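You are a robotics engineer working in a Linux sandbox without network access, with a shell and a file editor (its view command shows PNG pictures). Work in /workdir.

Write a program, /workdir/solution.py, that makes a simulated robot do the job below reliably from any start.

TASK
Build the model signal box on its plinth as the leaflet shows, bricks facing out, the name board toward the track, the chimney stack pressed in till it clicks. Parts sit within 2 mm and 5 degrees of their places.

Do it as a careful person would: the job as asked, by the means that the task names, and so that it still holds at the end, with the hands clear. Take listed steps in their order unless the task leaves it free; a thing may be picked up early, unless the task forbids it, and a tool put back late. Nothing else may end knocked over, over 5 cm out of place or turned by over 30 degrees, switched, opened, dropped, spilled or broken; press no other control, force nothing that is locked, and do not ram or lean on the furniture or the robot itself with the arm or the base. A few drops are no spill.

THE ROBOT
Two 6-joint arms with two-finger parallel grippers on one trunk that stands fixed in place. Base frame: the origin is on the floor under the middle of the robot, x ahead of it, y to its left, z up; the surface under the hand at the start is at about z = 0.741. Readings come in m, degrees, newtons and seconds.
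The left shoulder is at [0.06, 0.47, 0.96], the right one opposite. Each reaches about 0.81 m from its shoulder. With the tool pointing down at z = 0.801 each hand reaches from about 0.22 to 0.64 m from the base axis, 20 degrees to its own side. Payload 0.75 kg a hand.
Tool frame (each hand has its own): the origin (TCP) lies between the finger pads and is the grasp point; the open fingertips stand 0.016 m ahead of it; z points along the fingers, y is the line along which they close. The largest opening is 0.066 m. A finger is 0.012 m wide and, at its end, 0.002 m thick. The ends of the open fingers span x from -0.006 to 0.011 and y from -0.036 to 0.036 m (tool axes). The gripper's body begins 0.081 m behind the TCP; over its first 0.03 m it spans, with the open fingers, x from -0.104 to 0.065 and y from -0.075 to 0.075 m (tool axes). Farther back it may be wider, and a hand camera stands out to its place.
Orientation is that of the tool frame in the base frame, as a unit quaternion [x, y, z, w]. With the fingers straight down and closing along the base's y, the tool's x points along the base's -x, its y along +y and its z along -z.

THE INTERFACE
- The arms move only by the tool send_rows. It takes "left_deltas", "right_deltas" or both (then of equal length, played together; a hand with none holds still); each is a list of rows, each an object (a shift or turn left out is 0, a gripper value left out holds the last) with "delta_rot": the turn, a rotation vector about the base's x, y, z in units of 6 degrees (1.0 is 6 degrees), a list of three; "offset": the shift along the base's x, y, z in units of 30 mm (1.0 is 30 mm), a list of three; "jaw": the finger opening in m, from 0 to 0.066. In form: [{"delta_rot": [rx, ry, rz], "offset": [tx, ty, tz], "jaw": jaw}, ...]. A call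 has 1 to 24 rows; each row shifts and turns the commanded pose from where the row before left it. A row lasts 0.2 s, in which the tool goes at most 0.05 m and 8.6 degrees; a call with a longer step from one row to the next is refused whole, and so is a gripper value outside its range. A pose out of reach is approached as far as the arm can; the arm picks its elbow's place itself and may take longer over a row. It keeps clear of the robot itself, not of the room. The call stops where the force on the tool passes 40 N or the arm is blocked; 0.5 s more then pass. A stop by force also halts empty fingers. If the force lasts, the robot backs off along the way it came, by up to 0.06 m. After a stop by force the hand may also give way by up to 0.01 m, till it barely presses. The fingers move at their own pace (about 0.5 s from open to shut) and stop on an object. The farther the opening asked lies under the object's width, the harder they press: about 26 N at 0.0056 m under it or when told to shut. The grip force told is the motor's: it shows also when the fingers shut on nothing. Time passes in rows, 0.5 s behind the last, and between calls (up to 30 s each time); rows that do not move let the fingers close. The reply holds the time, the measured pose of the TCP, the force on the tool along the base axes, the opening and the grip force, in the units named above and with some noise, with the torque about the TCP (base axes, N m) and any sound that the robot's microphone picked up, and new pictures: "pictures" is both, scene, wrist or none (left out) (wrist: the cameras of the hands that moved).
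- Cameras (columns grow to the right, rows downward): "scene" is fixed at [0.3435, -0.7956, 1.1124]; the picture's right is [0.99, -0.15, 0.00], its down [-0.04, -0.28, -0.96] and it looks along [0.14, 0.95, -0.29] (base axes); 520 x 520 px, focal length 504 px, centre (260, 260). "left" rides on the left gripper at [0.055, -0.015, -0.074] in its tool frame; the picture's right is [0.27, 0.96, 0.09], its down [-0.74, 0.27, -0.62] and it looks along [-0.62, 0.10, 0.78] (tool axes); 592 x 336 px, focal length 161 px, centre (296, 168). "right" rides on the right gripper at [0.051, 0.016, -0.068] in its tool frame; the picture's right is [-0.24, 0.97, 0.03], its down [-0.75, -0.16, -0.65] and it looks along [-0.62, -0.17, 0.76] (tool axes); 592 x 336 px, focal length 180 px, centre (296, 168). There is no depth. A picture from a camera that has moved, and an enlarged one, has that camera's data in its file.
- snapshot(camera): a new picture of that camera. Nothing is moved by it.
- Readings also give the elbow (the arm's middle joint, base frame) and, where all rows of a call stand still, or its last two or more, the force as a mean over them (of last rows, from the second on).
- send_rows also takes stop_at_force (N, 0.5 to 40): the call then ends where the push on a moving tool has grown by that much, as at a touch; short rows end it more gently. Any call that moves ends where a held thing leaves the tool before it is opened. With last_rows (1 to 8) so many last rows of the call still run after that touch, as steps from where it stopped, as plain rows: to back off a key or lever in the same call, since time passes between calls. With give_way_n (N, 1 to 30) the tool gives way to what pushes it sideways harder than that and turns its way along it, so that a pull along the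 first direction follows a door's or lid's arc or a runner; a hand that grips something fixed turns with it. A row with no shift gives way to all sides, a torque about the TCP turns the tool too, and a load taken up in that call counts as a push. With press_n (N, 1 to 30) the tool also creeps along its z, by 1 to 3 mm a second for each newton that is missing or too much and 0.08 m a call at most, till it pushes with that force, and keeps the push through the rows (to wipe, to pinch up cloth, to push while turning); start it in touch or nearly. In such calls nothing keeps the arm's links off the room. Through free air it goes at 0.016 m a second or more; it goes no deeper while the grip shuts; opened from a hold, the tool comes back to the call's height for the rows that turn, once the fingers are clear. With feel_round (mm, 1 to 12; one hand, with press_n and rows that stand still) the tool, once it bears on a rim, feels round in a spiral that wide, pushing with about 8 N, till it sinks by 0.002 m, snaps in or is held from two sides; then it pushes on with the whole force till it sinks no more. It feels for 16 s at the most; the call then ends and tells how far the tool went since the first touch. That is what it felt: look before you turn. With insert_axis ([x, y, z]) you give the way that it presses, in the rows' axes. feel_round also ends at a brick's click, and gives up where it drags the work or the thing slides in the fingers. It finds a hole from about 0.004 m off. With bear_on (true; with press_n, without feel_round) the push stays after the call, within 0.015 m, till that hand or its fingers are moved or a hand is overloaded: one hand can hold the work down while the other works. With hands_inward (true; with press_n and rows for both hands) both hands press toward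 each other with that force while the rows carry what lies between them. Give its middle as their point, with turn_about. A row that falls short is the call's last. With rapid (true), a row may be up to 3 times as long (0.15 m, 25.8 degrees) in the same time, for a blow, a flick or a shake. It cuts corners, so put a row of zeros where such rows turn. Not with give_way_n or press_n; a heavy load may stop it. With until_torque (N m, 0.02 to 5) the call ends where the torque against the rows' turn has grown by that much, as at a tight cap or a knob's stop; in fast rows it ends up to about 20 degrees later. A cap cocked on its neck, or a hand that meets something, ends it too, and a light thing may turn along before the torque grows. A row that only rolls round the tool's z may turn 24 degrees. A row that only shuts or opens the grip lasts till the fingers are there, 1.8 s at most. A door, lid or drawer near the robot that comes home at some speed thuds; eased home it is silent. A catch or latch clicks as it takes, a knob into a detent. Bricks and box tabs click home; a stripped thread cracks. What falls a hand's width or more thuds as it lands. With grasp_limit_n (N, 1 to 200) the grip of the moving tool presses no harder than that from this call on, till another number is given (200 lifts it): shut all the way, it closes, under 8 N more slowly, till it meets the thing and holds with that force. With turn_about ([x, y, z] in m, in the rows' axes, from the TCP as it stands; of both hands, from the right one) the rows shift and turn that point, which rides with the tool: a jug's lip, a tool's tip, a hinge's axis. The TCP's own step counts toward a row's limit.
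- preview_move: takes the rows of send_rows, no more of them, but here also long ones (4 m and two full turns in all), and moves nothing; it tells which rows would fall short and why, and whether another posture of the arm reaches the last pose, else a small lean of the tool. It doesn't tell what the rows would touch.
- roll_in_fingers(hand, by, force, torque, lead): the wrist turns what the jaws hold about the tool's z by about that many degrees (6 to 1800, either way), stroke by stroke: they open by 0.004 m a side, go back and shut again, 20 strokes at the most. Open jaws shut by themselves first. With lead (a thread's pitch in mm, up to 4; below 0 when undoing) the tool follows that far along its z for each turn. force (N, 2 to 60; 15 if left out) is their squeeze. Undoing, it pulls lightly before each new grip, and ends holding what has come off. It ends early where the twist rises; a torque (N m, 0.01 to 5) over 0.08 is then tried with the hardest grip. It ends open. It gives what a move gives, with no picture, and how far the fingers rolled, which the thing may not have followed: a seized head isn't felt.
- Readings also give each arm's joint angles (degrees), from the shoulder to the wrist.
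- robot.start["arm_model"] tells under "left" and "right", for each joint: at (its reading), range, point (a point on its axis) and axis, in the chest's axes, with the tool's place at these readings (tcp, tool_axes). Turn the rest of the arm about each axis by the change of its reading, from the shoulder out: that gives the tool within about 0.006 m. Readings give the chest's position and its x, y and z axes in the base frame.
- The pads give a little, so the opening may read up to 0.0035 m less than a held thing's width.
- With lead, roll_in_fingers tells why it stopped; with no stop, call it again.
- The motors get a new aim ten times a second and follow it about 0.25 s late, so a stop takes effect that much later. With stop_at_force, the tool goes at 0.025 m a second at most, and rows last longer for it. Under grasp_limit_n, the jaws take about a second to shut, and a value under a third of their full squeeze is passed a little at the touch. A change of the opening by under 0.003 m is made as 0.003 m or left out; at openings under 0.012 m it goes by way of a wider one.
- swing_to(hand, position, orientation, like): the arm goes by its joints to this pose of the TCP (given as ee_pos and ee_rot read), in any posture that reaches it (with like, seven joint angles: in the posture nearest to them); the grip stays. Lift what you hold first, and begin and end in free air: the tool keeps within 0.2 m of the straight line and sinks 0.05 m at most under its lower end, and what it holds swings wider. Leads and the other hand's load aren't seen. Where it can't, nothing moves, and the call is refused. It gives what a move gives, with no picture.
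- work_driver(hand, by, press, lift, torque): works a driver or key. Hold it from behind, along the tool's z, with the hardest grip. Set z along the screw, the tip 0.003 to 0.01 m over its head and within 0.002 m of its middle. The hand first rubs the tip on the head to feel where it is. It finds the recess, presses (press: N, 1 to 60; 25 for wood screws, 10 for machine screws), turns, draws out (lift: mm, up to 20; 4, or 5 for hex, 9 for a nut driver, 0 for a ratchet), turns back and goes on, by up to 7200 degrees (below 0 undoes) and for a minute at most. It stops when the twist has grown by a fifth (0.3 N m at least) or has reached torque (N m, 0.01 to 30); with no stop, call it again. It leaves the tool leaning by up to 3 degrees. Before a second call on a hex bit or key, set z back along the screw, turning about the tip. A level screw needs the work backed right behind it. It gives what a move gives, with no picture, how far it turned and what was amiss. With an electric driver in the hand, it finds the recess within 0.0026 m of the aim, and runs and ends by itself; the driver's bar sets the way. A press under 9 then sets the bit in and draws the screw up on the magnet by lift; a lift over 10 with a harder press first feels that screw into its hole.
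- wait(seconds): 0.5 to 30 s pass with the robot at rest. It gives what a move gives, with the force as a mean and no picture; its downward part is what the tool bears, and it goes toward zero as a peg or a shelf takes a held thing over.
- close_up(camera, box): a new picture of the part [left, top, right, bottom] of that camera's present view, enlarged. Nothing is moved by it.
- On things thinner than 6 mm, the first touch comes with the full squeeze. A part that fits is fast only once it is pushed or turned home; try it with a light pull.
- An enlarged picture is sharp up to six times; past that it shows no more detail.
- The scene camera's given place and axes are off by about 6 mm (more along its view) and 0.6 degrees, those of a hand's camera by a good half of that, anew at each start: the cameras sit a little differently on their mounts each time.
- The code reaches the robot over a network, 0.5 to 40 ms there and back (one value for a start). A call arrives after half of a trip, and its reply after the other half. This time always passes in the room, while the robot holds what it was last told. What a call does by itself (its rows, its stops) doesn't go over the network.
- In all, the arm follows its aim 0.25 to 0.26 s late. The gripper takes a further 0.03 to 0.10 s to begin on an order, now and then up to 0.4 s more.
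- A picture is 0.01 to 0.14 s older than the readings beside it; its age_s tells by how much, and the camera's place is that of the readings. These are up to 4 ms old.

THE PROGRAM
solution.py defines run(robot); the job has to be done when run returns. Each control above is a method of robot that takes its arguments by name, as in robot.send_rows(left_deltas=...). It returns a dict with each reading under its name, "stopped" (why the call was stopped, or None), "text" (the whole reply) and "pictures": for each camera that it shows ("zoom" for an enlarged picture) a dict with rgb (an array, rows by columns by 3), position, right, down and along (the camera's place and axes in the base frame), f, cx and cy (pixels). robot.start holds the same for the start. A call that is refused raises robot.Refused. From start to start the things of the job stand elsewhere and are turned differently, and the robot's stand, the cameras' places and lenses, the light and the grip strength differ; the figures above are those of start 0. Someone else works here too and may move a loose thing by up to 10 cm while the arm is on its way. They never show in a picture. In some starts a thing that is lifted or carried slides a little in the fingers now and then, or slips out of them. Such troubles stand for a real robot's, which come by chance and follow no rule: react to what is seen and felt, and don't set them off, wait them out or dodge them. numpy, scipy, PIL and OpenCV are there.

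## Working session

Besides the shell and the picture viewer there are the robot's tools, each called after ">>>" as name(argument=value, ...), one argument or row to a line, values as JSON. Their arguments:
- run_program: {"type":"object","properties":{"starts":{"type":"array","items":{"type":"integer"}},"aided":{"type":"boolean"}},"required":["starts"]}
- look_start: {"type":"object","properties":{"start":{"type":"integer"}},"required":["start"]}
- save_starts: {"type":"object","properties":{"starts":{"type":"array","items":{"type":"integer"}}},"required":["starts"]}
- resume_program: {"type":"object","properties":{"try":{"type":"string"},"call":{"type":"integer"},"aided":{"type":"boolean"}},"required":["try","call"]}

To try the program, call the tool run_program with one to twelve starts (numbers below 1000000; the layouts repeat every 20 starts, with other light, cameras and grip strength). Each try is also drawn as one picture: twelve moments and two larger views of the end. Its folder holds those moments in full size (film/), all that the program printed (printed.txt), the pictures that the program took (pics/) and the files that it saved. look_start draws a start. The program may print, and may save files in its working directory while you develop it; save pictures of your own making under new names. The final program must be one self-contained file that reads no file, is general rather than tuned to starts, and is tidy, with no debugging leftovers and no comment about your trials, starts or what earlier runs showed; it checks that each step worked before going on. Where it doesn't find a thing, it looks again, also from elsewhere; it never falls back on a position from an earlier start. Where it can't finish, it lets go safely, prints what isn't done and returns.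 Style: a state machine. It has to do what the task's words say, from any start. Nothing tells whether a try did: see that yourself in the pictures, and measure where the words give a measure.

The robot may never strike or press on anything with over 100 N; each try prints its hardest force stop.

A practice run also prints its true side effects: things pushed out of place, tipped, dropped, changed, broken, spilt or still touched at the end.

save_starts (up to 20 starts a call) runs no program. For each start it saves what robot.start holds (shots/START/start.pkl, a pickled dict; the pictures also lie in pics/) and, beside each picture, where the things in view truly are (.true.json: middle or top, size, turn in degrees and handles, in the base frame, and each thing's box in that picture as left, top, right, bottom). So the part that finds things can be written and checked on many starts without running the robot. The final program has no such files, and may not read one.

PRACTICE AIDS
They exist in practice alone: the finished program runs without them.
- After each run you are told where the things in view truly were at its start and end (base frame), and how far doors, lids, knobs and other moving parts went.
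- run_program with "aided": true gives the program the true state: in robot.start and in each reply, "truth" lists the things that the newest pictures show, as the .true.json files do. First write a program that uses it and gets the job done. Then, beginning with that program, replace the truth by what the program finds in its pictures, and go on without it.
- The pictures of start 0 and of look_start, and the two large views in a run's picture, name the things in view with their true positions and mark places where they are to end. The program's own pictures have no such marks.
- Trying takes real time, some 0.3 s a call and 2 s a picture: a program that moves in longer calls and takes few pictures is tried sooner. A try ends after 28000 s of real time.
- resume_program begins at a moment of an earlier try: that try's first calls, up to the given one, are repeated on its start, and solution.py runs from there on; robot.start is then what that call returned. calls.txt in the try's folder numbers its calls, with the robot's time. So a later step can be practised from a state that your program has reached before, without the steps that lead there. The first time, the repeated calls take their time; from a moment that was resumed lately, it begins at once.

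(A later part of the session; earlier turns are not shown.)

```bash
cd /workdir; cp solution.py dev/solution_031.py; cat src/00_head.py src/20_kit.py
```

```text
"""Builds the model signal box on its plinth.

Both arms are first calibrated against the plinth with their own cameras. Then a state machine
takes the parts in the leaflet's order: it finds one, plans a grasp, picks it up, measures how it
lies in the fingers, feeds it into its seat and checks in pictures that it sits there.

Lengths are in millimetres. A pose is a 4 x 4 matrix, in the base frame unless said otherwise.
"""

import copy
import dataclasses
import enum
import functools
import itertools

import cv2
import numpy as np
from numpy.linalg import inv
from scipy.spatial import ConvexHull
from scipy.spatial.distance import cdist
from scipy.spatial.transform import Rotation


# ---------------------------------------------------------------------------------------------
# The kit at its full size. Each part has x along the track, y away from it and z up from its foot.
# ---------------------------------------------------------------------------------------------

BOX_X, BOX_Y, GROUND = -22, 13, 14     # middle of the building and top of the plinth
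PIT = ((32.2, 78.8), (4.7, 21.3))
STOVE_SOCKET, DESK_SOCKET = ((-38.8, -25.2), (2.2, 15.8)), ((3.7, 24.3), (3.2, 15.8))
LEVER_SOCKET = ((-29.3, 17.3), (-15.8, -3.2))
CHIMNEY_SOCKET = ((-38.25, -25.75), (3.75, 16.25))

# Redness, blueness and brightness of each material against the board's wood, then their spreads.
TONES = {
    'wood': (0, 0, 0, .03, .05, .17), 'table': (-.1, .21, -.08, .03, .04, .17),
    'rack': (.08, .03, -.5, .05, .06, .25), 'ballast': (-.1, .21, -.3, .04, .05, .2),
    'stone': (-.08, .16, -.05, .04, .05, .25), 'concrete': (-.09, .16, .08, .03, .04, .2),
    'grass': (-.4, -.2, -.46, .07, .08, .2), 'sleeper': (-.02, .17, -.65, .06, .05, .25),
    'steel': (-.1, .2, 0, .05, .06, .35), 'brick': (.22, .12, -.32, .13, .08, .26),
    'buff': (.06, .13, -.1, .04, .05, .2), 'plaster': (-.15, .33, .52, .03, .04, .17),
    'green': (-.38, 0, -.6, .16, .09, .25), 'deck': (.1, -.1, -.2, .05, .08, .2),
    'iron': (-.11, .26, -.92, .06, .08, .25), 'cream': (-.09, .11, .2, .04, .05, .27),
    'sign': (.3, .2, -.45, .2, .1, .3), 'slate': (-.2, .34, -.6, .04, .05, .2),
    'ridge': (.23, .17, -.39, .1, .08, .2), 'lead': (-.18, .33, -.15, .04, .06, .22),
    'tread': (.11, -.06, -.5, .09, .09, .38), 'walnut': (.11, .07, -.48, .08, .08, .23),
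    'drawer': (.14, -.08, -.33, .06, .09, .26), 'paper': (-.11, .21, .35, .03, .03, .13),
    'pot': (.25, .03, -.35, .09, .11, .22), 'stack': (.24, .15, -.35, .15, .08, .24),
    'yellow': (.03, -.4, -.1, .08, .35, .3), 'red': (.45, .25, -.45, .33, .2, .3),
    'blue': (-.3, .65, -.45, .22, .28, .3), 'shade': (-.08, .1, -1, .12, .1, .35),
    'finger': (-.14, .3, -.85, .06, .08, .4),
}
MATERIALS = list(TONES)
WOOD, TABLE, SLEEPER = map(MATERIALS.index, ('wood', 'table', 'sleeper'))
# Each material has two looks: lit from above, and darker and warmer on a side or in shadow.
LOOK_TONES = np.array([np.add(tone[:3], side) for tone in TONES.values() for side in (0, (.05, -.11, -.55))])
LOOK_SPREADS = np.array([np.multiply(tone[3:], side) for tone in TONES.values() for side in (1, 1.3)])


def mirrored(span):
    return (-span[1], -span[0]), span


def rack_solids():
    return [box((x - half, x + half), np.add(y, rail), (0, 9), 'rack') for rail in mirrored((2, 8))
            for x, y, half in ((-195, -32, 15), (-275, -32, 15), (-235, 48, 40), (-235, 118, 40))]


def plinth_solids():
    solids = [box(95, 57, (0, 8), 'stone'), *holed((-95, 95), (-57, 57), (8, GROUND), [PIT], 'ballast'),
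              box(95, (42, 57), (GROUND, GROUND + 0.2), 'grass'),
              box((-63, 19), (-3, 29), (GROUND, GROUND + 0.1), 'concrete')]
    pier = (((41, 44.8), (12, 15.85)), ((41, 44.8), (20.15, 24)), ((44.8, 53), (15.85, 24)),
            ((49.15, 53), (12, 15.85)))
    solids += [box(np.add(BOX_X, x), np.add(BOX_Y, y), (GROUND, 62), 'brick')
               for xs, ys in pier for x in mirrored(xs) for y in mirrored(ys)]
    solids += [box((x - 1.55, x + 1.6), (-53, -23), (GROUND, 14.6), 'sleeper', True)
               for x in -93 + 8.25 * np.arange(23)]
    return solids + [box(95, (y - 0.6, y + 0.6), (14.6, 16.3), 'steel', True) for y in (-46.75, -29.25)]


def window(x, z, half):
    panes = [box(np.add(x, xs), (-2, -1.9), np.add(z, zs), 'iron')
             for xs in mirrored((0.5, half - 0.9)) for zs in mirrored((0.5, half + 1))]
    stones = [box((x - half - 1.5, x + half + 1.5), (-2.7, -1.7), zs, 'stone', True)
              for zs in ((z - half - 4.5, z - half - 2.4), (z + half + 2, z + half + 5.4))]
    return [box((x - half, x + half), (-1.9, -1.7), (z - half - 2.4, z + half + 2), 'cream'),
            *panes, *stones]


def wall_solids(half, material, *fittings):
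    return [box(half, 1.7, (0, 47.7), material), box(half - 4, (1.7, 1.8), (0, 47.7), 'plaster'), *fittings]


def floor_solids():
    sockets = [STOVE_SOCKET, DESK_SOCKET, LEVER_SOCKET]
    return [box(40.5, 15.5, (0, 6), 'shade'), box(53, 24, (6, 10), 'green'),
            *holed((-48.7, 48.7), (-19.7, 19.7), (10, 16), sockets, 'deck'),
            *(box(*socket, (10, 10.1), 'iron') for socket in sockets)]


def cabin_solids():
    solids = []
    for zs, material in (((0, 18), 'cream'), ((18, 20), 'green'), ((43, 50), 'cream')):
        solids += holed((-52, 52), (-23, 23), zs, [((-49, 49), (-20, 20))], material)
    for ys in mirrored((20, 23.02)):
        solids += [box((x - 1.4, x + 1.4), ys, (0, 49.8), 'green') for x in (-30, -10, 10, 30)]
    for xs in mirrored((49, 52.02)):
        solids += [box(xs, ys, (0, 49.8), 'green') for ys in (1.5, *mirrored((20, 23.02)))]
    return solids + [box(32, (-24, -23), (6, 16), 'sign', True), box((52, 52.4), 8, (2, 42), 'green', True)]


def roof_solids():
    slopes = [(x, y, 10) for x in (-57, 57) for y in (-28, 28)] + [(-32, 0, 26), (32, 0, 26)]
    return [box(48, 19, (0, 6), 'shade'), box(57, 28, (6, 10), 'green'), Solid(slopes, 'slate'),
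            box(33, 1.5, (25.2, 27.8), 'ridge'),
            *holed((-41.5, -22.5), (0.5, 19.5), (12, 33), [CHIMNEY_SOCKET], 'lead')]


def stair_solids():
    outline = ((-23, 6), (23, 6), (23, 10), (-13, 58), (-23, 58))
    solids = [box(23, 8, (0, 6), 'stone'), box((-23, -12), 6.5, (56.5, 58), 'tread')]
    solids += [Solid([(x, y, z) for x, z in outline for y in ys], 'green') for ys in mirrored((6.5, 8))]
    flight = ((22, 6), (22.9, 10), (-12.2, 56.8), (-17, 56.8))
    return solids + [Solid([(x, y, z) for x, z in flight for y in (-6.5, 6.5)], 'tread')]


def lever_solids():
    solids = [box(23, 6, (0, 17), 'iron')]
    colours = 'yellow red red blue iron blue red yellow'.split()
    for x, colour in zip(np.linspace(-19, 19, 8), colours):
        solids += [box((x - 1, x + 1), 1.2, (17, 30), colour),
                   box((x - 0.7, x + 0.7), 0.7, (30, 35), 'steel')]
    return solids


def desk_solids():
    drawers = [box(8, ys, (z, z + 4.2), 'drawer') for ys in mirrored((6, 6.2)) for z in (9, 14, 19)]
    return [box(10, 6, (0, 25), 'walnut'), box(6, 4, (25, 25.3), 'paper'), *drawers]


def stove_solids():
    return [box(6.5, 6.5, (0, 7), 'iron'), drum(6.25, (7, 25), 'iron'), drum(2, (25, 40), 'iron')]


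def chimney_solids():
    shaft = [(x * h, y * h, z) for x in (-1, 1) for y in (-1, 1) for h, z in ((5, 0), (6, 1), (6, 22.5))]
    return [Solid(shaft, 'stack'), box(7, 7, (22.5, 25), 'stone'), drum(2.6, (25, 33), 'pot')]


@dataclasses.dataclass(frozen=True)
class Part:
    """How a part looks, where it goes and how it can be handled."""

    solids: list
    parent: str          # what it is seated in
    seat: np.ndarray     # its pose there
    depth: float         # how far it slides in
    foot: tuple          # half the length and width of what slides in
    grips: tuple         # closing axis, width and places at which it can be pinched
    rests: tuple         # the directions of the sides on which it can lie, but for its foot
    folds: int = 1       # it looks the same after this fraction of a turn
    early: float = 3     # how far short of its seat it may be let go
    inset: tuple = (2.2, 2.2)    # how far inside the seat's corner its lowest corner first dips in
    tilt: tuple = (8, 8)         # the slopes of its foot at that moment, in degrees
    skew: float = 0              # and by how many degrees its far end is turned away from that corner's side
    corners: tuple = ((1, 1), (1, -1), (-1, 1), (-1, -1))
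    slant: float = 0             # how far it keeps off along x for each millimetre above its seat

    @property
    def like_turns(self):
        return [turn(Z, 360 * k / self.folds) for k in range(self.folds)]


def wall(half, x, y, yaw, *looks):
    grips = [(Y, 3.4, [(a * half, 0, z) for a in (0, -0.25, 0.25) for z in (37, 42)]),
             (Z, 47.7, [(a * half, 0, 23.85) for a in (-0.6, 0.6)])]
    if 2 * half < 50:
        grips.append((X, 2 * half, [(0, 0, 23.85)]))
    return Part(wall_solids(half, *looks), 'plinth', shift((BOX_X + x, BOX_Y + y, GROUND)) @ turn(Z, yaw), 48,
                (half, 1.7), tuple(grips), (Y, -Y), early=18, inset=(1.3, 1.3), tilt=(90 / half, 9), skew=16 / half)


PARTS = {
    'flue wall': wall(44.3, 0, 18, 180, 'buff', box((26, 42), (-6, -1.7), (12, 47.7), 'buff')),
    'two-window wall': wall(44.3, 0, -18, 0, 'brick', *window(-20, 25.5, 8), *window(20, 25.5, 8)),
    'one-window wall': wall(15.3, 47, 0, 90, 'buff', *window(0, 29.5, 6)),
    'door wall': wall(15.3, -47, 0, -90, 'brick', box(8, (-2, -1.7), (0, 38), 'green'),
                      box(10, (-3.2, -1.7), (38, 43.1), 'stone', True)),
    'floor': Part(floor_solids(), 'plinth', shift((BOX_X, BOX_Y, 56)), 6, (40.5, 15.5),
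                  ((Y, 48, [(0, 0, 8), (-15, 0, 8), (15, 0, 8)]),), (Z,), tilt=(1.8, 4)),
    'stairs': Part(stair_solids(), 'plinth', shift((55.5, 13, 8)), 6, (23, 8),
                   ((Y, 16, [(-11, 0, 32), (-14, 0, 44), (-2, 0, 22)]), (X, 46, [(0, 0, 6)])), (Y, -Y, -X),
                   inset=(1.8, 2), tilt=(4, 7), corners=((1, 1), (1, -1)), slant=0.3),
    'desk': Part(desk_solids(), 'floor', shift((14, 9.5, 10)), 6, (10, 6),
                 ((Y, 12, [(0, 0, 17)]), (X, 20, [(0, 0, 17)])), (Y, X, Z), folds=2, tilt=(5, 8)),
    'stove': Part(stove_solids(), 'floor', shift((-32, 9, 10)), 6, (6.5, 6.5),
                  ((Y, 12.5, [(0, 0, 18)]), (X, 12.5, [(0, 0, 18)])), (Y,), folds=4),
    'lever frame': Part(lever_solids(), 'floor', shift((-6, -9.5, 10)), 6, (23, 6),
                        ((Y, 12, [(0, 0, 13), (-6, 0, 13), (8, 0, 13)]), (X, 46, [(0, 0, 13)])), (Y, -Y),
                        tilt=(2.5, 8)),
    'cabin': Part(cabin_solids(), 'floor', shift((0, 0, 10)), 6, (49, 20),
                  ((Y, 46, [(0, 0, 43), (-20, 0, 43), (20, 0, 43)]),
                   (X, 3, [(-50.5, 0, 44), (50.5, 0, 44)])),
                  (Y, -Y, Z), inset=(-2.2, -1.8), tilt=(1.5, 3.5), corners=((1, 1), (-1, 1))),
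    'roof': Part(roof_solids(), 'cabin', shift((0, 0, 44)), 6, (48, 19),
                 ((Y, 56, [(0, 0, 8), (-15, 0, 8), (15, 0, 8)]), (Y, 38, [(-12, 0, 2), (12, 0, 2)])),
                 (Z + Y / 2, Z - Y / 2), inset=(1.5, 1.5), tilt=(1.5, 3.5)),
    'chimney': Part(chimney_solids(), 'roof', shift((-32, 10, 26.7)), 6.3, (6, 6),
                    ((Y, 12, [(0, 0, 17)]), (X, 12, [(0, 0, 17)])), (Y,), folds=4, inset=(1.8, 1.8)),
}
WALLS = [name for name in PARTS if name.endswith('wall')]
GROUNDS = {'table': ([box(420, (-170, 240), (-12, -11), 'table')], 12),
           'board': ([box(320, (-102, 188), (-11, 0), 'wood'), *rack_solids()], 8),
           'plinth': (plinth_solids(), 3)}


@functools.cache
def full_size(name):
    return Shape(PARTS[name].solids, 1.2) if name in PARTS else Shape(*GROUNDS[name])
```

```bash
cd /workdir; grep -n "TROUBLE\|=====" runs/031_start67/trace.txt | cut -c1-200; cat dev/lp.py dev/stack.py
```

```text
67:#235 ===== flue wall left 2.79 lean 22.80 cant 2.06 [-2.30 0.00 30.76]
138:#319 ===== two-window wall left 1.54 lean 14.84 cant -0.47 [1.55 0.00 30.51]
212:#404 ===== one-window wall left 4.15 lean 37.10 cant -0.43 [3.65 0.00 36.45]
280:#483 ===== door wall left 1.56 lean 7.92 cant -0.53 [-0.78 0.00 35.26]
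414:#622 ===== floor right 8.84 lean 14.19 cant -11.96 [-0.26 -0.00 8.34]
438:#661 ===== floor right 1.26 lean 7.49 cant 0.06 [13.93 -0.00 1.90]
493:#726 ===== stairs right 0.65 lean 0.46 cant 0.26 [-1.96 0.00 15.58]
567:#814 ===== desk right 0.56 lean 7.69 cant 0.05 [0.78 0.00 10.73]
621:#880 ===== stove right 0.96 lean 14.84 cant 0.07 [0.00 1.55 11.86]
675:#945 ===== lever frame right 2.24 lean 7.61 cant -0.02 [-6.41 -0.00 8.79]
728:#1008 ===== cabin right 1.41 lean 7.54 cant -0.01 [-0.78 0.00 36.24]
780:#1071 ===== roof right 1.14 lean 7.55 cant -0.14 [-0.78 -0.00 1.90]
832:#1132 TROUBLE neither hand can take the chimney
840:#1146 ===== chimney left 20.23 lean 35.67 cant -9.76 [-0.03 5.90 14.81]
850:#1162 TROUBLE the fingers did not close on the chimney
858:#1175 ===== chimney left 16.34 lean 29.10 cant -10.64 [0.01 -4.71 16.05]
868:#1191 TROUBLE the fingers did not close on the chimney
876:#1205 ===== chimney left 15.43 lean 28.98 cant -10.45 [0.00 0.83 15.73]
# usage: lp.py run cols scale call...  raw logged pictures -> /tmp/a.png
import sys,pickle,cv2,numpy as np
h=open(f'/workdir/runs/{sys.argv[1]}/log.pkl','rb');pickle.load(h);want=[int(x) for x in sys.argv[4:]];ims={}
while h.peek(1):
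    n,k,a,r=pickle.load(h)
    if n in want and r['pictures']:
        im=cv2.imdecode(list(r['pictures'].values())[0]['rgb'],1)[...,::-1].copy();cv2.putText(im,str(n),(5,22),0,0.8,(0,255,255),2);ims[n]=im
    if n>max(want): break
ims=[ims[n] for n in want if n in ims];c=int(sys.argv[2]);sc=float(sys.argv[3])
rows=[]
for i in range(0,len(ims),c):
    r=ims[i:i+c];H=max(x.shape[0] for x in r);rows.append(np.hstack([np.pad(x,((0,H-x.shape[0]),(0,0),(0,0))) for x in r]))
W=max(r.shape[1] for r in rows)
im=np.vstack([np.pad(r,((0,0),(0,W-r.shape[1]),(0,0))) for r in rows])
cv2.imwrite('/tmp/a.png',cv2.resize(im,None,fx=sc,fy=sc,interpolation=cv2.INTER_AREA))
# usage: stack.py run scale glob...   -> /tmp/a.png
import cv2,numpy as np,sys,glob
fs=[f for g in sys.argv[3:] for f in sorted(glob.glob(f'/workdir/runs/{sys.argv[1]}/v*{g}*.jpg'))]
ims=[cv2.imread(f) for f in fs];w=max(i.shape[1] for i in ims)
im=np.vstack([np.pad(i,((0,0),(0,w-i.shape[1]),(0,0))) for i in ims]);sc=float(sys.argv[2])
cv2.imwrite('/tmp/a.png',cv2.resize(im,None,fx=sc,fy=sc,interpolation=cv2.INTER_AREA));print([f.split('/')[-1] for f in fs])
```

```bash
cd /workdir; sed -n 822,900p runs/031_start67/trace.txt | cut -c1-180; cat src/60_plan.py
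```

```text
#1115 STATE CHECK roof t 2660 cpu 417 MB 639
#1118   slide 48 0.76 [0.39 -0.32 -0.03]
#1118 slid 0.80 [-0.25 0.31 0.01] 0.96 [-0.23 0.24 -0.02] 0.78 [0.27 -0.06 0.10] 0.80 [0.04 -0.16 -0.09] plays [0.09 -0.81 0.00] [0.24 -0.56 -0.13]
#1118 SEATED roof 0.85 0.76 [-0.43 -0.05 -0.03 -0.16 -0.13 -0.23] 0.47 scan 0.74 [-1.00 0.00 0.00]
#1118 STATE SURVEY chimney t 2666 cpu 422 MB 639
#1123   slide 9 0.89 [0.07 0.07 0.05]
#1124   slide 48 0.85 [0.18 -0.41 0.07]
#1125   stock chimney 0.37 0.37
#1125 STATE INSPECT chimney t 2680 cpu 423 MB 639
#1132 inspect chimney chimney 1.45 [-0.05 -0.20 0.52 0.49 -4.38 179.76]
#1132 TROUBLE neither hand can take the chimney
#1132 STATE RECOVER chimney t 2702 cpu 435 MB 639
#1136 STATE SURVEY chimney t 2714 cpu 435 MB 639
#1137   slide 9 0.84 [0.22 -0.13 -0.03]
#1138   slide 48 0.85 [-0.01 0.01 -0.03]
#1139   stock chimney 0.38 -1
#1139 STATE INSPECT chimney t 2717 cpu 437 MB 639
#1146 inspect chimney chimney 1.46 [-0.14 -0.21 -0.21 0.08 0.17 179.98]
#1146 ===== chimney left 20.23 lean 35.67 cant -9.76 [-0.03 5.90 14.81]
#1146 STATE PICK chimney t 2740 cpu 448 MB 639
#1150 refine chimney 0.73 0.53 [0.40 0.66 -0.10 -0.18 0.16 -0.73]
#1152 lower 28 [0.49 -0.67 1.23 -0.29 -0.25 -0.15] 3.90
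#1153 refine chimney 0.70 0.57 [-0.21 0.05 0.02 0.06 -0.23 0.33]
#1155 lower 16 [-3.26 -0.21 -5.07 0.59 0.80 -0.06] 3.70
#1156 lower 6 [-0.92 1.02 -2.45 0.41 0.39 0.38] 4.30
#1157 lower 0 [2.11 -0.52 2.54 -0.05 -0.32 -0.01] 3.80
#1158 light 0.00 13.30
#1159 closed 0.00 11.77
#1162 TROUBLE the fingers did not close on the chimney
#1162 STATE RECOVER chimney t 2766 cpu 450 MB 639
#1166 STATE SURVEY chimney t 2772 cpu 450 MB 639
#1167   slide 9 0.85 [-0.04 0.01 -0.00]
#1168   slide 48 0.85 [-0.00 0.00 0.00]
#1169   stock chimney -0.12 -1
#1169 STATE INSPECT chimney t 2774 cpu 450 MB 639
#1175 inspect chimney chimney 1.57 [8.38 -0.36 2.43 -14.67 0.60 -178.85]
#1175 ===== chimney left 16.34 lean 29.10 cant -10.64 [0.01 -4.71 16.05]
#1175 STATE PICK chimney t 2796 cpu 462 MB 639
#1179 refine chimney 0.80 0.57 [0.98 -0.01 -0.01 -0.05 0.13 -0.39]
#1181 lower 28 [2.78 -0.14 3.86 -0.36 -0.65 0.18] 3.80
#1182 refine chimney 0.73 0.57 [-0.33 -0.09 0.12 -0.18 0.06 0.03]
#1184 lower 16 [0.83 -1.73 2.56 -0.34 -0.27 -0.01] 4.50
#1185 lower 6 [-0.73 2.71 -4.16 0.40 0.13 0.17] 3.50
#1186 lower 0 [-0.57 -1.45 0.03 -0.03 0.26 -0.17] 2.80
#1187 light 0.00 12.60
#1188 closed 0.00 11.77
#1191 TROUBLE the fingers did not close on the chimney
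#1191 STATE RECOVER chimney t 2825 cpu 463 MB 639
#1195 STATE SURVEY chimney t 2831 cpu 464 MB 639
#1196   slide 9 0.87 [0.00 -0.00 0.01]
#1197   slide 48 0.86 [-0.00 0.00 -0.00]
#1198   stock chimney 0.19 -1
#1198 STATE INSPECT chimney t 2833 cpu 464 MB 639
#1205 inspect chimney chimney 1.37 [-6.55 0.05 -2.50 -0.24 -2.87 0.05]
#1205 ===== chimney left 15.43 lean 28.98 cant -10.45 [0.00 0.83 15.73]
#1205 STATE PICK chimney t 2859 cpu 476 MB 639
#1209 refine chimney 0.78 0.56 [0.19 -0.83 -0.09 -0.17 -0.02 -0.49]
#1211 lower 28 [0.49 -1.78 1.58 -0.13 -0.28 -0.24] 2.20
#1212 refine chimney 0.75 0.56 [-0.28 0.06 0.40 -0.16 -0.00 0.02]
#1214 lower 16 [-1.54 0.67 -1.02 0.32 0.29 0.04] 4.80
#1215 lower 6 [0.52 0.45 0.86 0.21 0.13 0.15] 4.60
#1216 lower 0 [0.65 0.23 0.14 0.10 0.11 0.13] 4.20
#1217 light 13.60 3.10
#1218 closed 12.60 11.77
#1222 measure 0.65 [0.56 0.83] 0.25 [0.13 -0.71 0.90 3.28 -2.63 -5.98]
#1222 grip vs plan [-4.01 0.06 -1.98 22.90 -0.95 26.96] askew 6.30 33.00
#1222 STATE CARRY chimney t 2888 cpu 478 MB 639
#1223   slide 9 0.84 [-0.08 -0.00 -0.00]
#1224   slide 48 0.85 [0.00 0.00 0.00]
#1224 carry Way 8.44
#1224 STATE INSERT chimney t 2892 cpu 479 MB 639
#1226 watcher [78.10 23.95 72.45 -48.58 76.42 160.70] [-79.86 -169.53 324.27]
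#1228 -- attempt 0 (1, 1) 0.00 3
#1229    go [25.61 -7.84 7.63 0.85] togo [1.38 1.38] depths [-17.85 -19.44 -19.42 -21.01] err [0.44 0.38 -0.20] Fz 4.40
#1230    go [18.39 -8.11 7.78 0.69] togo [1.53 1.31] depths [-10.59 -12.23 -12.18 -13.83] err [0.28 0.47 -0.42] Fz 4.00
#1233   slide 48 0.79 [0.10 0.01 -0.03]
#1233 slid 0.82 [0.15 0.36 -0.03] 0.84 [-0.04 0.08 -0.84] 0.81 [0.36 -0.10 -0.05] 0.84 [-0.42 -0.10 -1.29] plays [0.02 -0.70 0.04] [0.24 -0.48 -0.16] [-0.43 -0.05 -0.03]
#1233 measure 0.77 [0.75 0.77 0.70] 0.47 [-0.01 -0.36 -0.83 0.31 0.17 -0.52]
#1233    SEEN [14.82 -6.45 5.20 1.03] togo [1.38 1.55] depths [-7.44 -8.75 -8.52 -9.83] Fz 4.00


# ---------------------------------------------------------------------------------------------
# Planning how to move a part
# ---------------------------------------------------------------------------------------------

@functools.cache
def resting_turns(name):
    """The orientations in which a part rests on a level top, the upright one first."""
    shape = full_size(name)
    planes, centre = ConvexHull(shape.corners).equations, shape.points.mean(0)
    turns = [STILL]
    for side in PARTS[name].rests:
        near = planes[planes[:, :3] @ unit(side) > 0.85]
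        under = near[np.argmax((near[:, :3] @ centre + near[:, 3]) / (near[:, :3] @ unit(side)))]
        turns.append(pose(Rotation.align_vectors(-Z, under[:3] + 1e-6 * Y)[0].as_matrix()))
    return turns


def entry_pose(part, scale, corner, height=0.0):
    """A part's pose, in its seat's axes, with one corner of its foot dipped to that height above
    the seat's rim, a little inside the seat's own corner."""
    sides, slopes = np.array([*corner, 0]), np.radians(part.tilt) * corner
    tilt = rot([-slopes[1], slopes[0], 0])
    tilt = rot(Z * (np.radians(part.skew * corner[0] * corner[1]) - np.arctan2(tilt[1, 0], tilt[0, 0]))) @ tilt
    offset = Z * (part.depth * scale + height) + X * part.slant * max(height - 4, 0) - sides * (*part.inset, 0)
    return shift(offset) @ about(sides * (*part.foot, 0) * scale, tilt)


def held_aloft(site, shape, grasp):
    """The poses that a part can be given high over the board, held in that grasp."""
    poses = OUTLOOKS @ inv(grasp)
    poses[:, :3, 3] = site.board.middle + Z * 150 - poses[:, :3, :3] @ shape.middle
    return poses


@dataclasses.dataclass
class Plan:
    """How a hand takes a part."""

    cost: float
    arm: Arm
    width: float
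    pick: np.ndarray     # the tool's pose as it takes the part
    opening: float       # of the fingers as they come round the part
    pinched: np.ndarray  # the point of the part that they are to close round


@dataclasses.dataclass
class Way:
    """How a held part goes into its seat."""

    cost: float
    fold: np.ndarray     # which of its like turns it takes there
    corner: tuple        # the corner that goes in first
    shortfall: float     # how far above its seat it is let go


@dataclasses.dataclass
class Stopover:
    """Where a held part is put down, to be taken anew."""

    cost: float
    T: np.ndarray


@dataclasses.dataclass
class Meeting:
    """Where a held part is handed over, and how the other hand takes it."""

    cost: float
    T: np.ndarray
    taker: Plan


def cheapest(options):
    return min((option for option in options if option and option.cost < np.inf),
               key=lambda option: option.cost, default=None)


class Planner:
    """Finds the arms and grasps with which a part gets from where it lies into its seat."""

    GAPS = ((12, 0.0), (7, 0.4), (4, 1.5), (2.5, 3.5))   # room beside each open finger, and what it costs
    SQUARE = ((0, 0),)                                   # cant and skew of the fingers against the part
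    ASKEW = sorted(itertools.product((0, 6, -6, 12, -12, 20, -20, 30, -30), (0, 8, -8, 16, -16, 25, -25, 35, -35)),
                   key=lambda slants: np.abs(slants).sum())
    RELEASE = 5.0                                        # by how much the fingers open to let go
    DETOUR = 3.0                                         # what any change of grasp costs
    FAIR = 6.0                                           # under this cost, no detour is looked for

    def __init__(self, site, arms, name):
        self.site, self.arms, self.name, self.part = site, list(arms), name, PARTS[name]
        self.shape = site.shapes[name]
        self.relief = site.relief(but=name)
        self.grasps, self.widths, self.costs = (np.array(c) for c in zip(*self._grasps()))

    def _grasps(self):
        scale = self.site.scale
        for kind, (axis, width, places) in enumerate(self.part.grips):
            inner = finger_points(width * scale + 2.4)
            for (rank, place), bite, sign, degrees in itertools.product(
                    enumerate(places), (6, 4, 2), (1, -1), np.arange(0, 360, 7.5)):
                along = rot(axis * np.radians(degrees)) @ (X if axis[2] else -Z)
                grasp = pose(np.array([np.cross(sign * axis, along), sign * axis, along]).T,
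                             np.multiply(place, scale) + bite * along)
                room = np.maximum((self.shape.high - self.shape.low) / 2 - 1.5, 4.2)
                within = (np.abs(grasp[:3, 3] - self.shape.middle) < room)[axis == 0].all()
                if within and self.shape.distance(apply(grasp, inner)).min() > 0:
                    yield grasp, width * scale, 0.1 * rank + 0.15 * (6 - bite) + 1.5 * (kind and self.part.folds == 1)

    @staticmethod
    def strain(arm, tools, slack=0):
        """What it costs the arm to work at these poses; infinite where it can't."""
        lean = np.degrees(np.arccos(np.clip(-tools[..., 2, 2], -1, 1)))
        cost = np.full(lean.shape, np.inf)
        near = lean < 78 + 6 * slack
        leeway = np.minimum(arm.leeway(tools[near]), arm.leeway(shift(Z * 50) @ tools[near]) + 4) + 2.5 * slack
        cost[near] = np.where(leeway > 0, (lean[near] / 40) ** 2 + 3 * np.exp(-leeway.clip(0) / 10), np.inf)
        return cost

    def crowding(self, tools, openings, slack=0):
        """What it costs to come down to these poses; infinite where the gripper would hit something."""
        hand, fingers = apply(tools, HAND_POINTS), apply(tools, finger_points(openings))
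        cost = np.zeros(len(tools))
        for points, margin, height, price in ((hand, 8 - 4 * slack, 6 - 3 * slack, np.inf), (hand, 16, 20, 1),
                                              (fingers, 1 - slack, -2 * slack, np.inf), (fingers, 3, 0, 1.5),
                                              (fingers, 8, 0, 0.5)):
            cost[self.relief.headroom(points, margin).min(-1) < height] += price
        return cost

    def touch(self, point):
        """The best arm and pose for putting the shut fingers on a point."""
        tools = shift(point) @ OUTLOOKS
        crowding = self.crowding(tools, np.zeros(len(tools))) + 2 * np.abs(tools[:, 2, 0])
        costs = np.array([self.strain(arm, tools) + crowding for arm in self.arms])
        arm, k = np.unravel_index(costs.argmin(), costs.shape)
        return self.arms[arm], tools[k]

    def _settled(self, T, tools, widths, openings):
        """Raises the tool's poses clear of the ground, and tells what that costs; infinite where the open
        fingers would hit the part or the closing ones miss it."""
        def distances(points):
            local = apply(inv(T) @ tools, points)
            return self.shape.distance(local.reshape(-1, 3)).reshape(local.shape[:2])

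        fingers = finger_points(openings)
        tips = apply(tools, fingers[:, np.tile(FINGER_POINTS[:, 2] > -15, 2)])
        rise = np.clip(0.3 - self.relief.headroom(tips, 1).min(1), 0, 4 + 30 * np.abs(tools[:, 2, 1]))
        tools[:, 2, 3] += rise
        costs = np.where(distances(fingers).min(1) > 1.8, rise / 3, np.inf)
        for side, (back, price) in itertools.product((1, -1), ((1.5, np.inf), (3, 0.5))):
            pad = np.array(list(itertools.product((-3, 0, 3), (-side, -2.5 * side), -back - np.arange(0, 12, 2))))
            costs[distances(pad + np.multiply.outer(widths, side * Y / 2)[:, None]).min(1) > 0] += price
        return costs

    def _catching(self, tools, widths, openings):
        """Whether the closing fingers would meet something else before the part."""
        fingers = np.concatenate([finger_points(widths + 1), finger_points((widths + openings) / 2)], 1)
        return self.relief.headroom(apply(tools, fingers), 0).min(1) < -4

    def picking(self, arm, T, before, slants=SQUARE):
        """Adds to the costs of the grasps that of taking or leaving the part at a pose. Also gives,
        for each grasp, the tool's pose there and the opening of the fingers."""
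        square = T @ self.grasps
        costs, tools, openings = np.full(len(square), np.inf), square.copy(), np.zeros(len(square))
        for cant, skew in slants:
            base = before + abs(cant) / 4 + abs(skew) / 7 + 3 * np.abs(square[:, 2, 1])
            k = np.flatnonzero((base < costs) & (np.abs(square[:, 2, 1]) < 0.6))
            slanted = square @ turn(X, cant)
            slanted[:, :3, :3] = spin(2, np.radians(skew)) @ slanted[:, :3, :3]
            base[k] += self.strain(arm, slanted[k])
            for gap, price in self.GAPS:
                k = k[base[k] + price < costs[k]]
                if len(k):
                    opening, chosen = np.minimum(self.widths[k] + 2 * gap + abs(skew) / 3, WIDE_OPEN), slanted[k]
                    total = base[k] + price + self._settled(T, chosen, self.widths[k], opening)
                    total += self.crowding(chosen, opening) + 6 * self._catching(chosen, self.widths[k], opening)
                    wins = total < costs[k]
                    costs[k[wins]], tools[k[wins]], openings[k[wins]] = total[wins], chosen[wins], opening[wins]
        return costs, tools, openings

    def _seating(self, arm, grasps, widths, slack=0):
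        """For each fold and first corner, the costs and shortfalls of going in with these grasps."""
        seat, part = self.site.seat(self.name), self.part
        shortfalls = np.linspace(0, part.early, 4)
        for fold in part.like_turns:
            home = seat @ fold @ grasps
            strain = self.strain(arm, home, slack)
            k = np.flatnonzero(np.isfinite(strain))
            ends = np.zeros((len(shortfalls), len(grasps)))
            for end, short in zip(ends, shortfalls):
                end[k] = self.crowding(shift(Z * short) @ home[k], widths[k] + self.RELEASE, slack) + short / part.early
            for corner in part.corners:
                tools = seat @ entry_pose(part, self.site.scale, corner) @ fold @ grasps[k]
                costs = strain / 2 + ends.min(0)
                costs[k] += (self.strain(arm, tools, slack) + self.crowding(tools, widths[k], slack)) / 2
                yield costs, fold, corner, shortfalls[ends.argmin(0)]

    def seatings(self):
        """For each arm, what it costs to seat the part with each grasp."""
        return {arm: self.costs + np.min([costs for costs, *_ in self._seating(arm, self.grasps, self.widths)], 0)
                for arm in self.arms}

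    def free_poses(self):
        """Poses in which the part could be left on the bare board. A wall would not stay upright there."""
        dice, board = np.random.default_rng(0), self.site.board
        lying = [rest @ fold for rest in resting_turns(self.name)[1:] for fold in self.part.like_turns]
        poses = dice.choice(lying + [STILL] * 3 * (self.name not in WALLS), 12000) @ shift(-self.shape.middle)
        poses[:, :3] = spin(2, dice.uniform(0, 2 * np.pi, len(poses))) @ poses[:, :3]
        poses[:, :2, 3] += dice.uniform(board.shape.low[:2] + 24, board.shape.high[:2] - 18, (len(poses), 2))
        poses[:, 2, 3] -= apply(poses, self.shape.corners)[..., 2].min(1)
        shadows = apply(board.T, apply(poses, np.r_[self.shape.corners, self.shape.points[:60]]) * (1, 1, 0))
        return board.T @ poses[self.relief.headroom(shadows, 8).min(1) > -1][:360]

    def prospects(self):
        """What it costs to get the part seated: from each arm's grasps, and from each of the free poses. The way
        may lead through stopovers and, where these are of no use, a hand-over."""
        leaving = {arm: np.array([self.picking(arm, T, 0 * self.costs)[0] for T in self.free_poses]) for arm in self.arms}
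        ahead = self.seatings
        for rounds in range(6):
            resting = self.DETOUR + np.min([(leaving[arm] + ahead[arm]).min(1) for arm in self.arms], 0)
            ahead = {arm: np.minimum(ahead[arm], self.costs + (leaving[arm].T + resting).min(1)) for arm in self.arms}
            for arm in self.arms if rounds == 2 else ():
                stranded = leaving[arm][(resting == np.inf) & (leaving[arm].min(1) < self.FAIR)] + self.costs
                for k in set(stranded.argmin(1)):
                    if meeting := self._meeting(arm, self.grasps[k], self.widths[k], ahead):
                        ahead[arm][k] = self.costs[k] + meeting.cost
        return ahead, resting

    def _picks(self, T, ahead, slants):
        """The ways to take the part at a pose, the best first, given what each grasp costs from there on."""
        plans = []
        for arm in self.arms:
            costs, tools, openings = self.picking(arm, T, ahead[arm], slants)
            plans += [Plan(costs[k], arm, self.widths[k], tools[k], openings[k], self.grasps[k, :3, 3])
                      for k in np.flatnonzero(costs < np.inf)]
        return sorted(plans, key=lambda plan: plan.cost)

    def plan(self, T):
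        """The best way to take the part at a pose."""
        plans = self._picks(T, self.seatings, self.SQUARE)
        if not plans or plans[0].cost > self.FAIR:
            plans = self._picks(T, self.prospects[0], self.ASKEW)
        if not plans or plans[0].cost > 2 * self.FAIR:
            for plan in self._picks(T, dict.fromkeys(self.arms, self.costs), self.ASKEW)[:120:4]:
                if meeting := self.meeting(plan.arm, inv(T) @ plan.pick, plan.width):
                    plans.append(dataclasses.replace(plan, cost=plan.cost + meeting.cost))
        return cheapest(plans)

    # What can be done with the part once an arm has it in a grasp of some width

    def ways(self, arm, grasp, width):
        """The ways in which it can be seated, the best first."""
        for slack in (0, 1):
            ways = [Way(costs[0] + 2 * slack, fold, corner, shortfalls[0])
                    for costs, fold, corner, shortfalls in self._seating(arm, grasp[None], np.array([width]), slack)]
            if best := cheapest(ways):
                return sorted((way for way in ways if way.cost < best.cost + 1 and way.fold is best.fold),
                              key=lambda way: way.cost)
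        return []

    def stopover(self, arm, grasp, width):
        tools = self.free_poses @ grasp
        costs = np.min([self.strain(arm, tools, slack) + 3 * slack
                        + self.crowding(tools, np.full(len(tools), width + self.RELEASE), slack) for slack in (0, 1)], 0)
        return cheapest(map(Stopover, costs + np.minimum(self.prospects[1], 100), self.free_poses))

    def meeting(self, arm, grasp, width):
        return self._meeting(arm, grasp, width, self.prospects[0])

    def _meeting(self, arm, grasp, width, prospects):
        taker, = set(self.arms) - {arm}
        ahead, openings = prospects[taker], np.minimum(self.widths + 22, WIDE_OPEN)
        k = np.flatnonzero((ahead < np.inf) & (self.grasps[:, :3, 2] @ grasp[:3, 2] < 0.3))
        for points, gap in ((finger_points(self.widths), 6), (finger_points(openings), 6),
                            (np.tile(HAND_POINTS, (len(openings), 1, 1)), 20)):
            for body in (Body(HAND, grasp), *fingers_at(grasp, width), *fingers_at(grasp, width + 12)):
                spread = apply(self.grasps[k], points[k])
                k = k[body.distance(spread.reshape(-1, 3)).reshape(spread.shape[:2]).min(1) > gap]
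        poses = held_aloft(self.site, self.shape, grasp)
        giving, meetings = self.strain(arm, poses @ grasp) + 2 * self.DETOUR, []
        for cost, T in zip(giving[giving < np.inf], poses[giving < np.inf]) if len(k) else ():
            costs = cost + ahead[k] + self.strain(taker, T @ self.grasps[k])
            best = k[costs.argmin()]
            taking = Plan(0, taker, self.widths[best], T @ self.grasps[best], openings[best], self.grasps[best, :3, 3])
            meetings.append(Meeting(costs.min(), T, taking))
        return cheapest(meetings)
```

```bash
cd /workdir; ls runs/031_start67 | grep "v11[3-9]\|v12[0-2]"; cd dev; python stack.py 031_start67 0.6 1132 1146 115 118
```

```text
v1132_examine.jpg
v1146_examine.jpg
v1150_refine.jpg
v1153_refine.jpg
v1175_examine.jpg
v1179_refine.jpg
v1182_refine.jpg
v1205_examine.jpg
v1209_refine.jpg
v1212_refine.jpg
v1222_held.jpg
['v1132_examine.jpg', 'v1146_examine.jpg', 'v1150_refine.jpg', 'v1153_refine.jpg', 'v1118_seated.jpg', 'v1182_refine.jpg']
```

View /tmp/a.png

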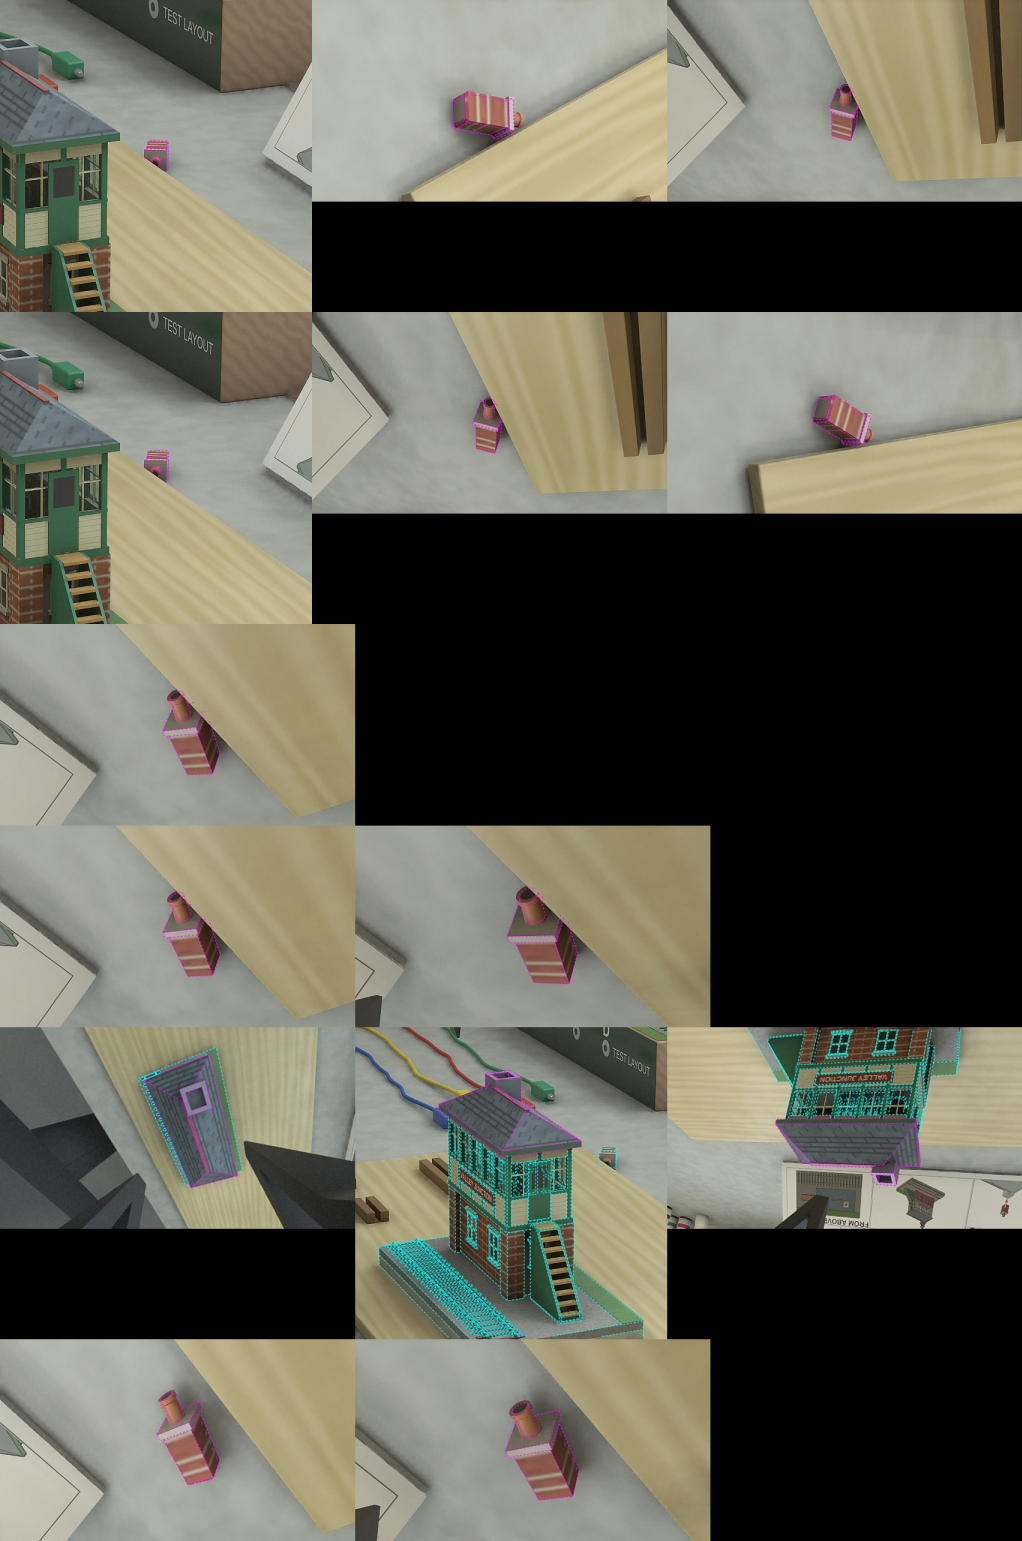

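```bash
cd /workdir; cat src/50_site.py | sed -n 1,125p
```

```text
# ---------------------------------------------------------------------------------------------
# What is known of the work place
# ---------------------------------------------------------------------------------------------

class Relief:
    """A map of how high things stand, with a margin round each."""

    CELL, HALF = 1.0, 800

    def __init__(self, site, bodies):
        self.back = inv(site.T)
        x, y = np.meshgrid(*[np.arange(-self.HALF, self.HALF, dtype=np.float32)] * 2, sparse=True)
        low, high = site.board.shape.low, site.board.shape.high
        loose = apply(self.back, [body.middle for body in site.bodies()])
        behind = np.clip((y - max(high[1] + 55, loose[:, 1].max() + 40)) * 1.7, 0, 300)
        left, right = min(low[0], loose[:, 0].min()), max(high[0], loose[:, 0].max())
        beside = np.clip((np.maximum(left - x, x - right) - 70) * 1.5, 0, 70)
        self.heights = (np.maximum(behind, beside) + low[2]).astype(np.float32)
        for body in (BEAM.moved(shift(X * 4)), *bodies):
            for corners in body.shape.lumps:
                self._stamp(apply(self.back @ body.T, corners))
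        self._widened = {}

    def _stamp(self, corners):
        low = np.clip(np.floor(corners.min(0)[:2]).astype(int), -self.HALF, self.HALF - 1)
        high = np.clip(np.ceil(corners.max(0)[:2]).astype(int), -self.HALF, self.HALF - 1) + 1
        x, y = np.meshgrid(np.arange(low[0], high[0]), np.arange(low[1], high[1]))
        planes = ConvexHull(corners).equations
        level = -(x[..., None] * planes[:, 0] + y[..., None] * planes[:, 1] + planes[:, 3] - 0.4)
        roofs = planes[:, 2] > -1e-3
        top = (level[..., roofs] / np.maximum(planes[roofs, 2], 1e-3)).min(-1)
        bottom = (level[..., ~roofs] / planes[~roofs, 2]).max(-1)
        cells = y + self.HALF, x + self.HALF
        self.heights[cells] = np.maximum(self.heights[cells], np.where(top > bottom, top, -np.inf))

    def headroom(self, points, margin):
        """How far each point is above the highest thing within the margin round it."""
        if margin not in self._widened:
            disc = cv2.getStructuringElement(cv2.MORPH_ELLIPSE, (2 * margin + 1,) * 2)
            self._widened[margin] = cv2.dilate(self.heights, disc)
        local = apply(self.back, points)
        cells = np.clip(local[..., :2].round().astype(int) + self.HALF, 0, 2 * self.HALF - 1)
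        return local[..., 2] - self._widened[margin][cells[..., 1], cells[..., 0]]


class Site:
    """The board's pose, the kit's scale, the plinth, and the parts that have been found."""

    ROUGHLY = shift((400, 0, 750)) @ turn(Z, -90), 0.96    # where the search for the plinth is centred

    def __init__(self):
        self.parts = {}
        self.built = []
        self.place(*self.ROUGHLY)

    def place(self, T, scale):
        self.T, self.scale = T, scale
        self.shapes = {name: full_size(name).scaled(scale) for name in (*GROUNDS, *PARTS)}
        self.table, self.board, self.plinth = (Body(self.shapes[name], T) for name in GROUNDS)

    @property
    def building(self):
        return [self.plinth, *(self.parts[name] for name in self.built)]

    @property
    def storeys(self):
        """The seated parts that have seats for others."""
        return [name for name in self.built if any(part.parent == name for part in PARTS.values())]

    def stack(self, name):
        """A seated part and all that it carries."""
        return [self.parts[name], *(body for child in self.built if PARTS[child].parent == name
                                    for body in self.stack(child))]

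    @property
    def ground_floor(self):
        """The corners of a box round the piers, the lower ones first."""
        corners = [(BOX_X + x, BOX_Y + y, z) for z in (0, 66) for x in (-60, 60) for y in (-32, 32)]
        return apply(self.plinth.T, np.multiply(corners, self.scale))

    def seat(self, name):
        """Where a part belongs, going by where the part that holds it is."""
        part = PARTS[name]
        parent = self.parts[part.parent].T if part.parent in self.built else (
            self.seat(part.parent) if part.parent in PARTS else self.plinth.T)
        return parent @ pose(part.seat[:3, :3], part.seat[:3, 3] * self.scale)

    def bodies(self, but=None):
        return [self.board, self.plinth, *(body for name, body in self.parts.items() if name != but)]

    def relief(self, but=None):
        return Relief(self, self.bodies(but))


class Cameras:
    """Takes enlarged pictures, and finds from the plinth exactly where they were taken."""

    def __init__(self, robot, site, arms):
        self.robot, self.site, self.arms = robot, site, arms
        self.lenses = {name: (p['f'], np.array([p['cx'], p['cy']]), np.array(p['rgb'].shape[1::-1]))
                       for name, p in robot.start['pictures'].items()}
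        self.scene_pose = camera_pose(robot.start['pictures']['scene'])

    def pose_of(self, name):
        return self.scene_pose if name == 'scene' else self.arms[name].camera_at(self.arms[name].q)

    def window(self, name, centre, zoom, T=None):
        """A view of the part of the camera's picture round that pixel."""
        size = self.lenses[name][2]
        half = size / 2 / np.clip(zoom, 1, 6)
        centre = np.clip(centre, half, size - half)
        box_ = np.r_[centre - half, centre + half].round().astype(int).tolist()
        picture = self.robot.close_up(camera=name, box=box_)['pictures']['zoom']
        T = self.pose_of(name) if T is None else T
        blockers = [BEAM]
        for arm in self.arms.values():
            if arm.name == name:
                blockers += fingers_at(T @ inv(arm.mount), arm.opening)
            else:
                blockers += [Body(HAND, arm.tool), *fingers_at(arm.tool, arm.opening)]
        centre = np.array([picture['cx'], picture['cy']]) - 0.5
        view = View(name, np.asarray(picture['rgb']), picture['f'], centre, T, blockers)
        self.prepare(view)
```

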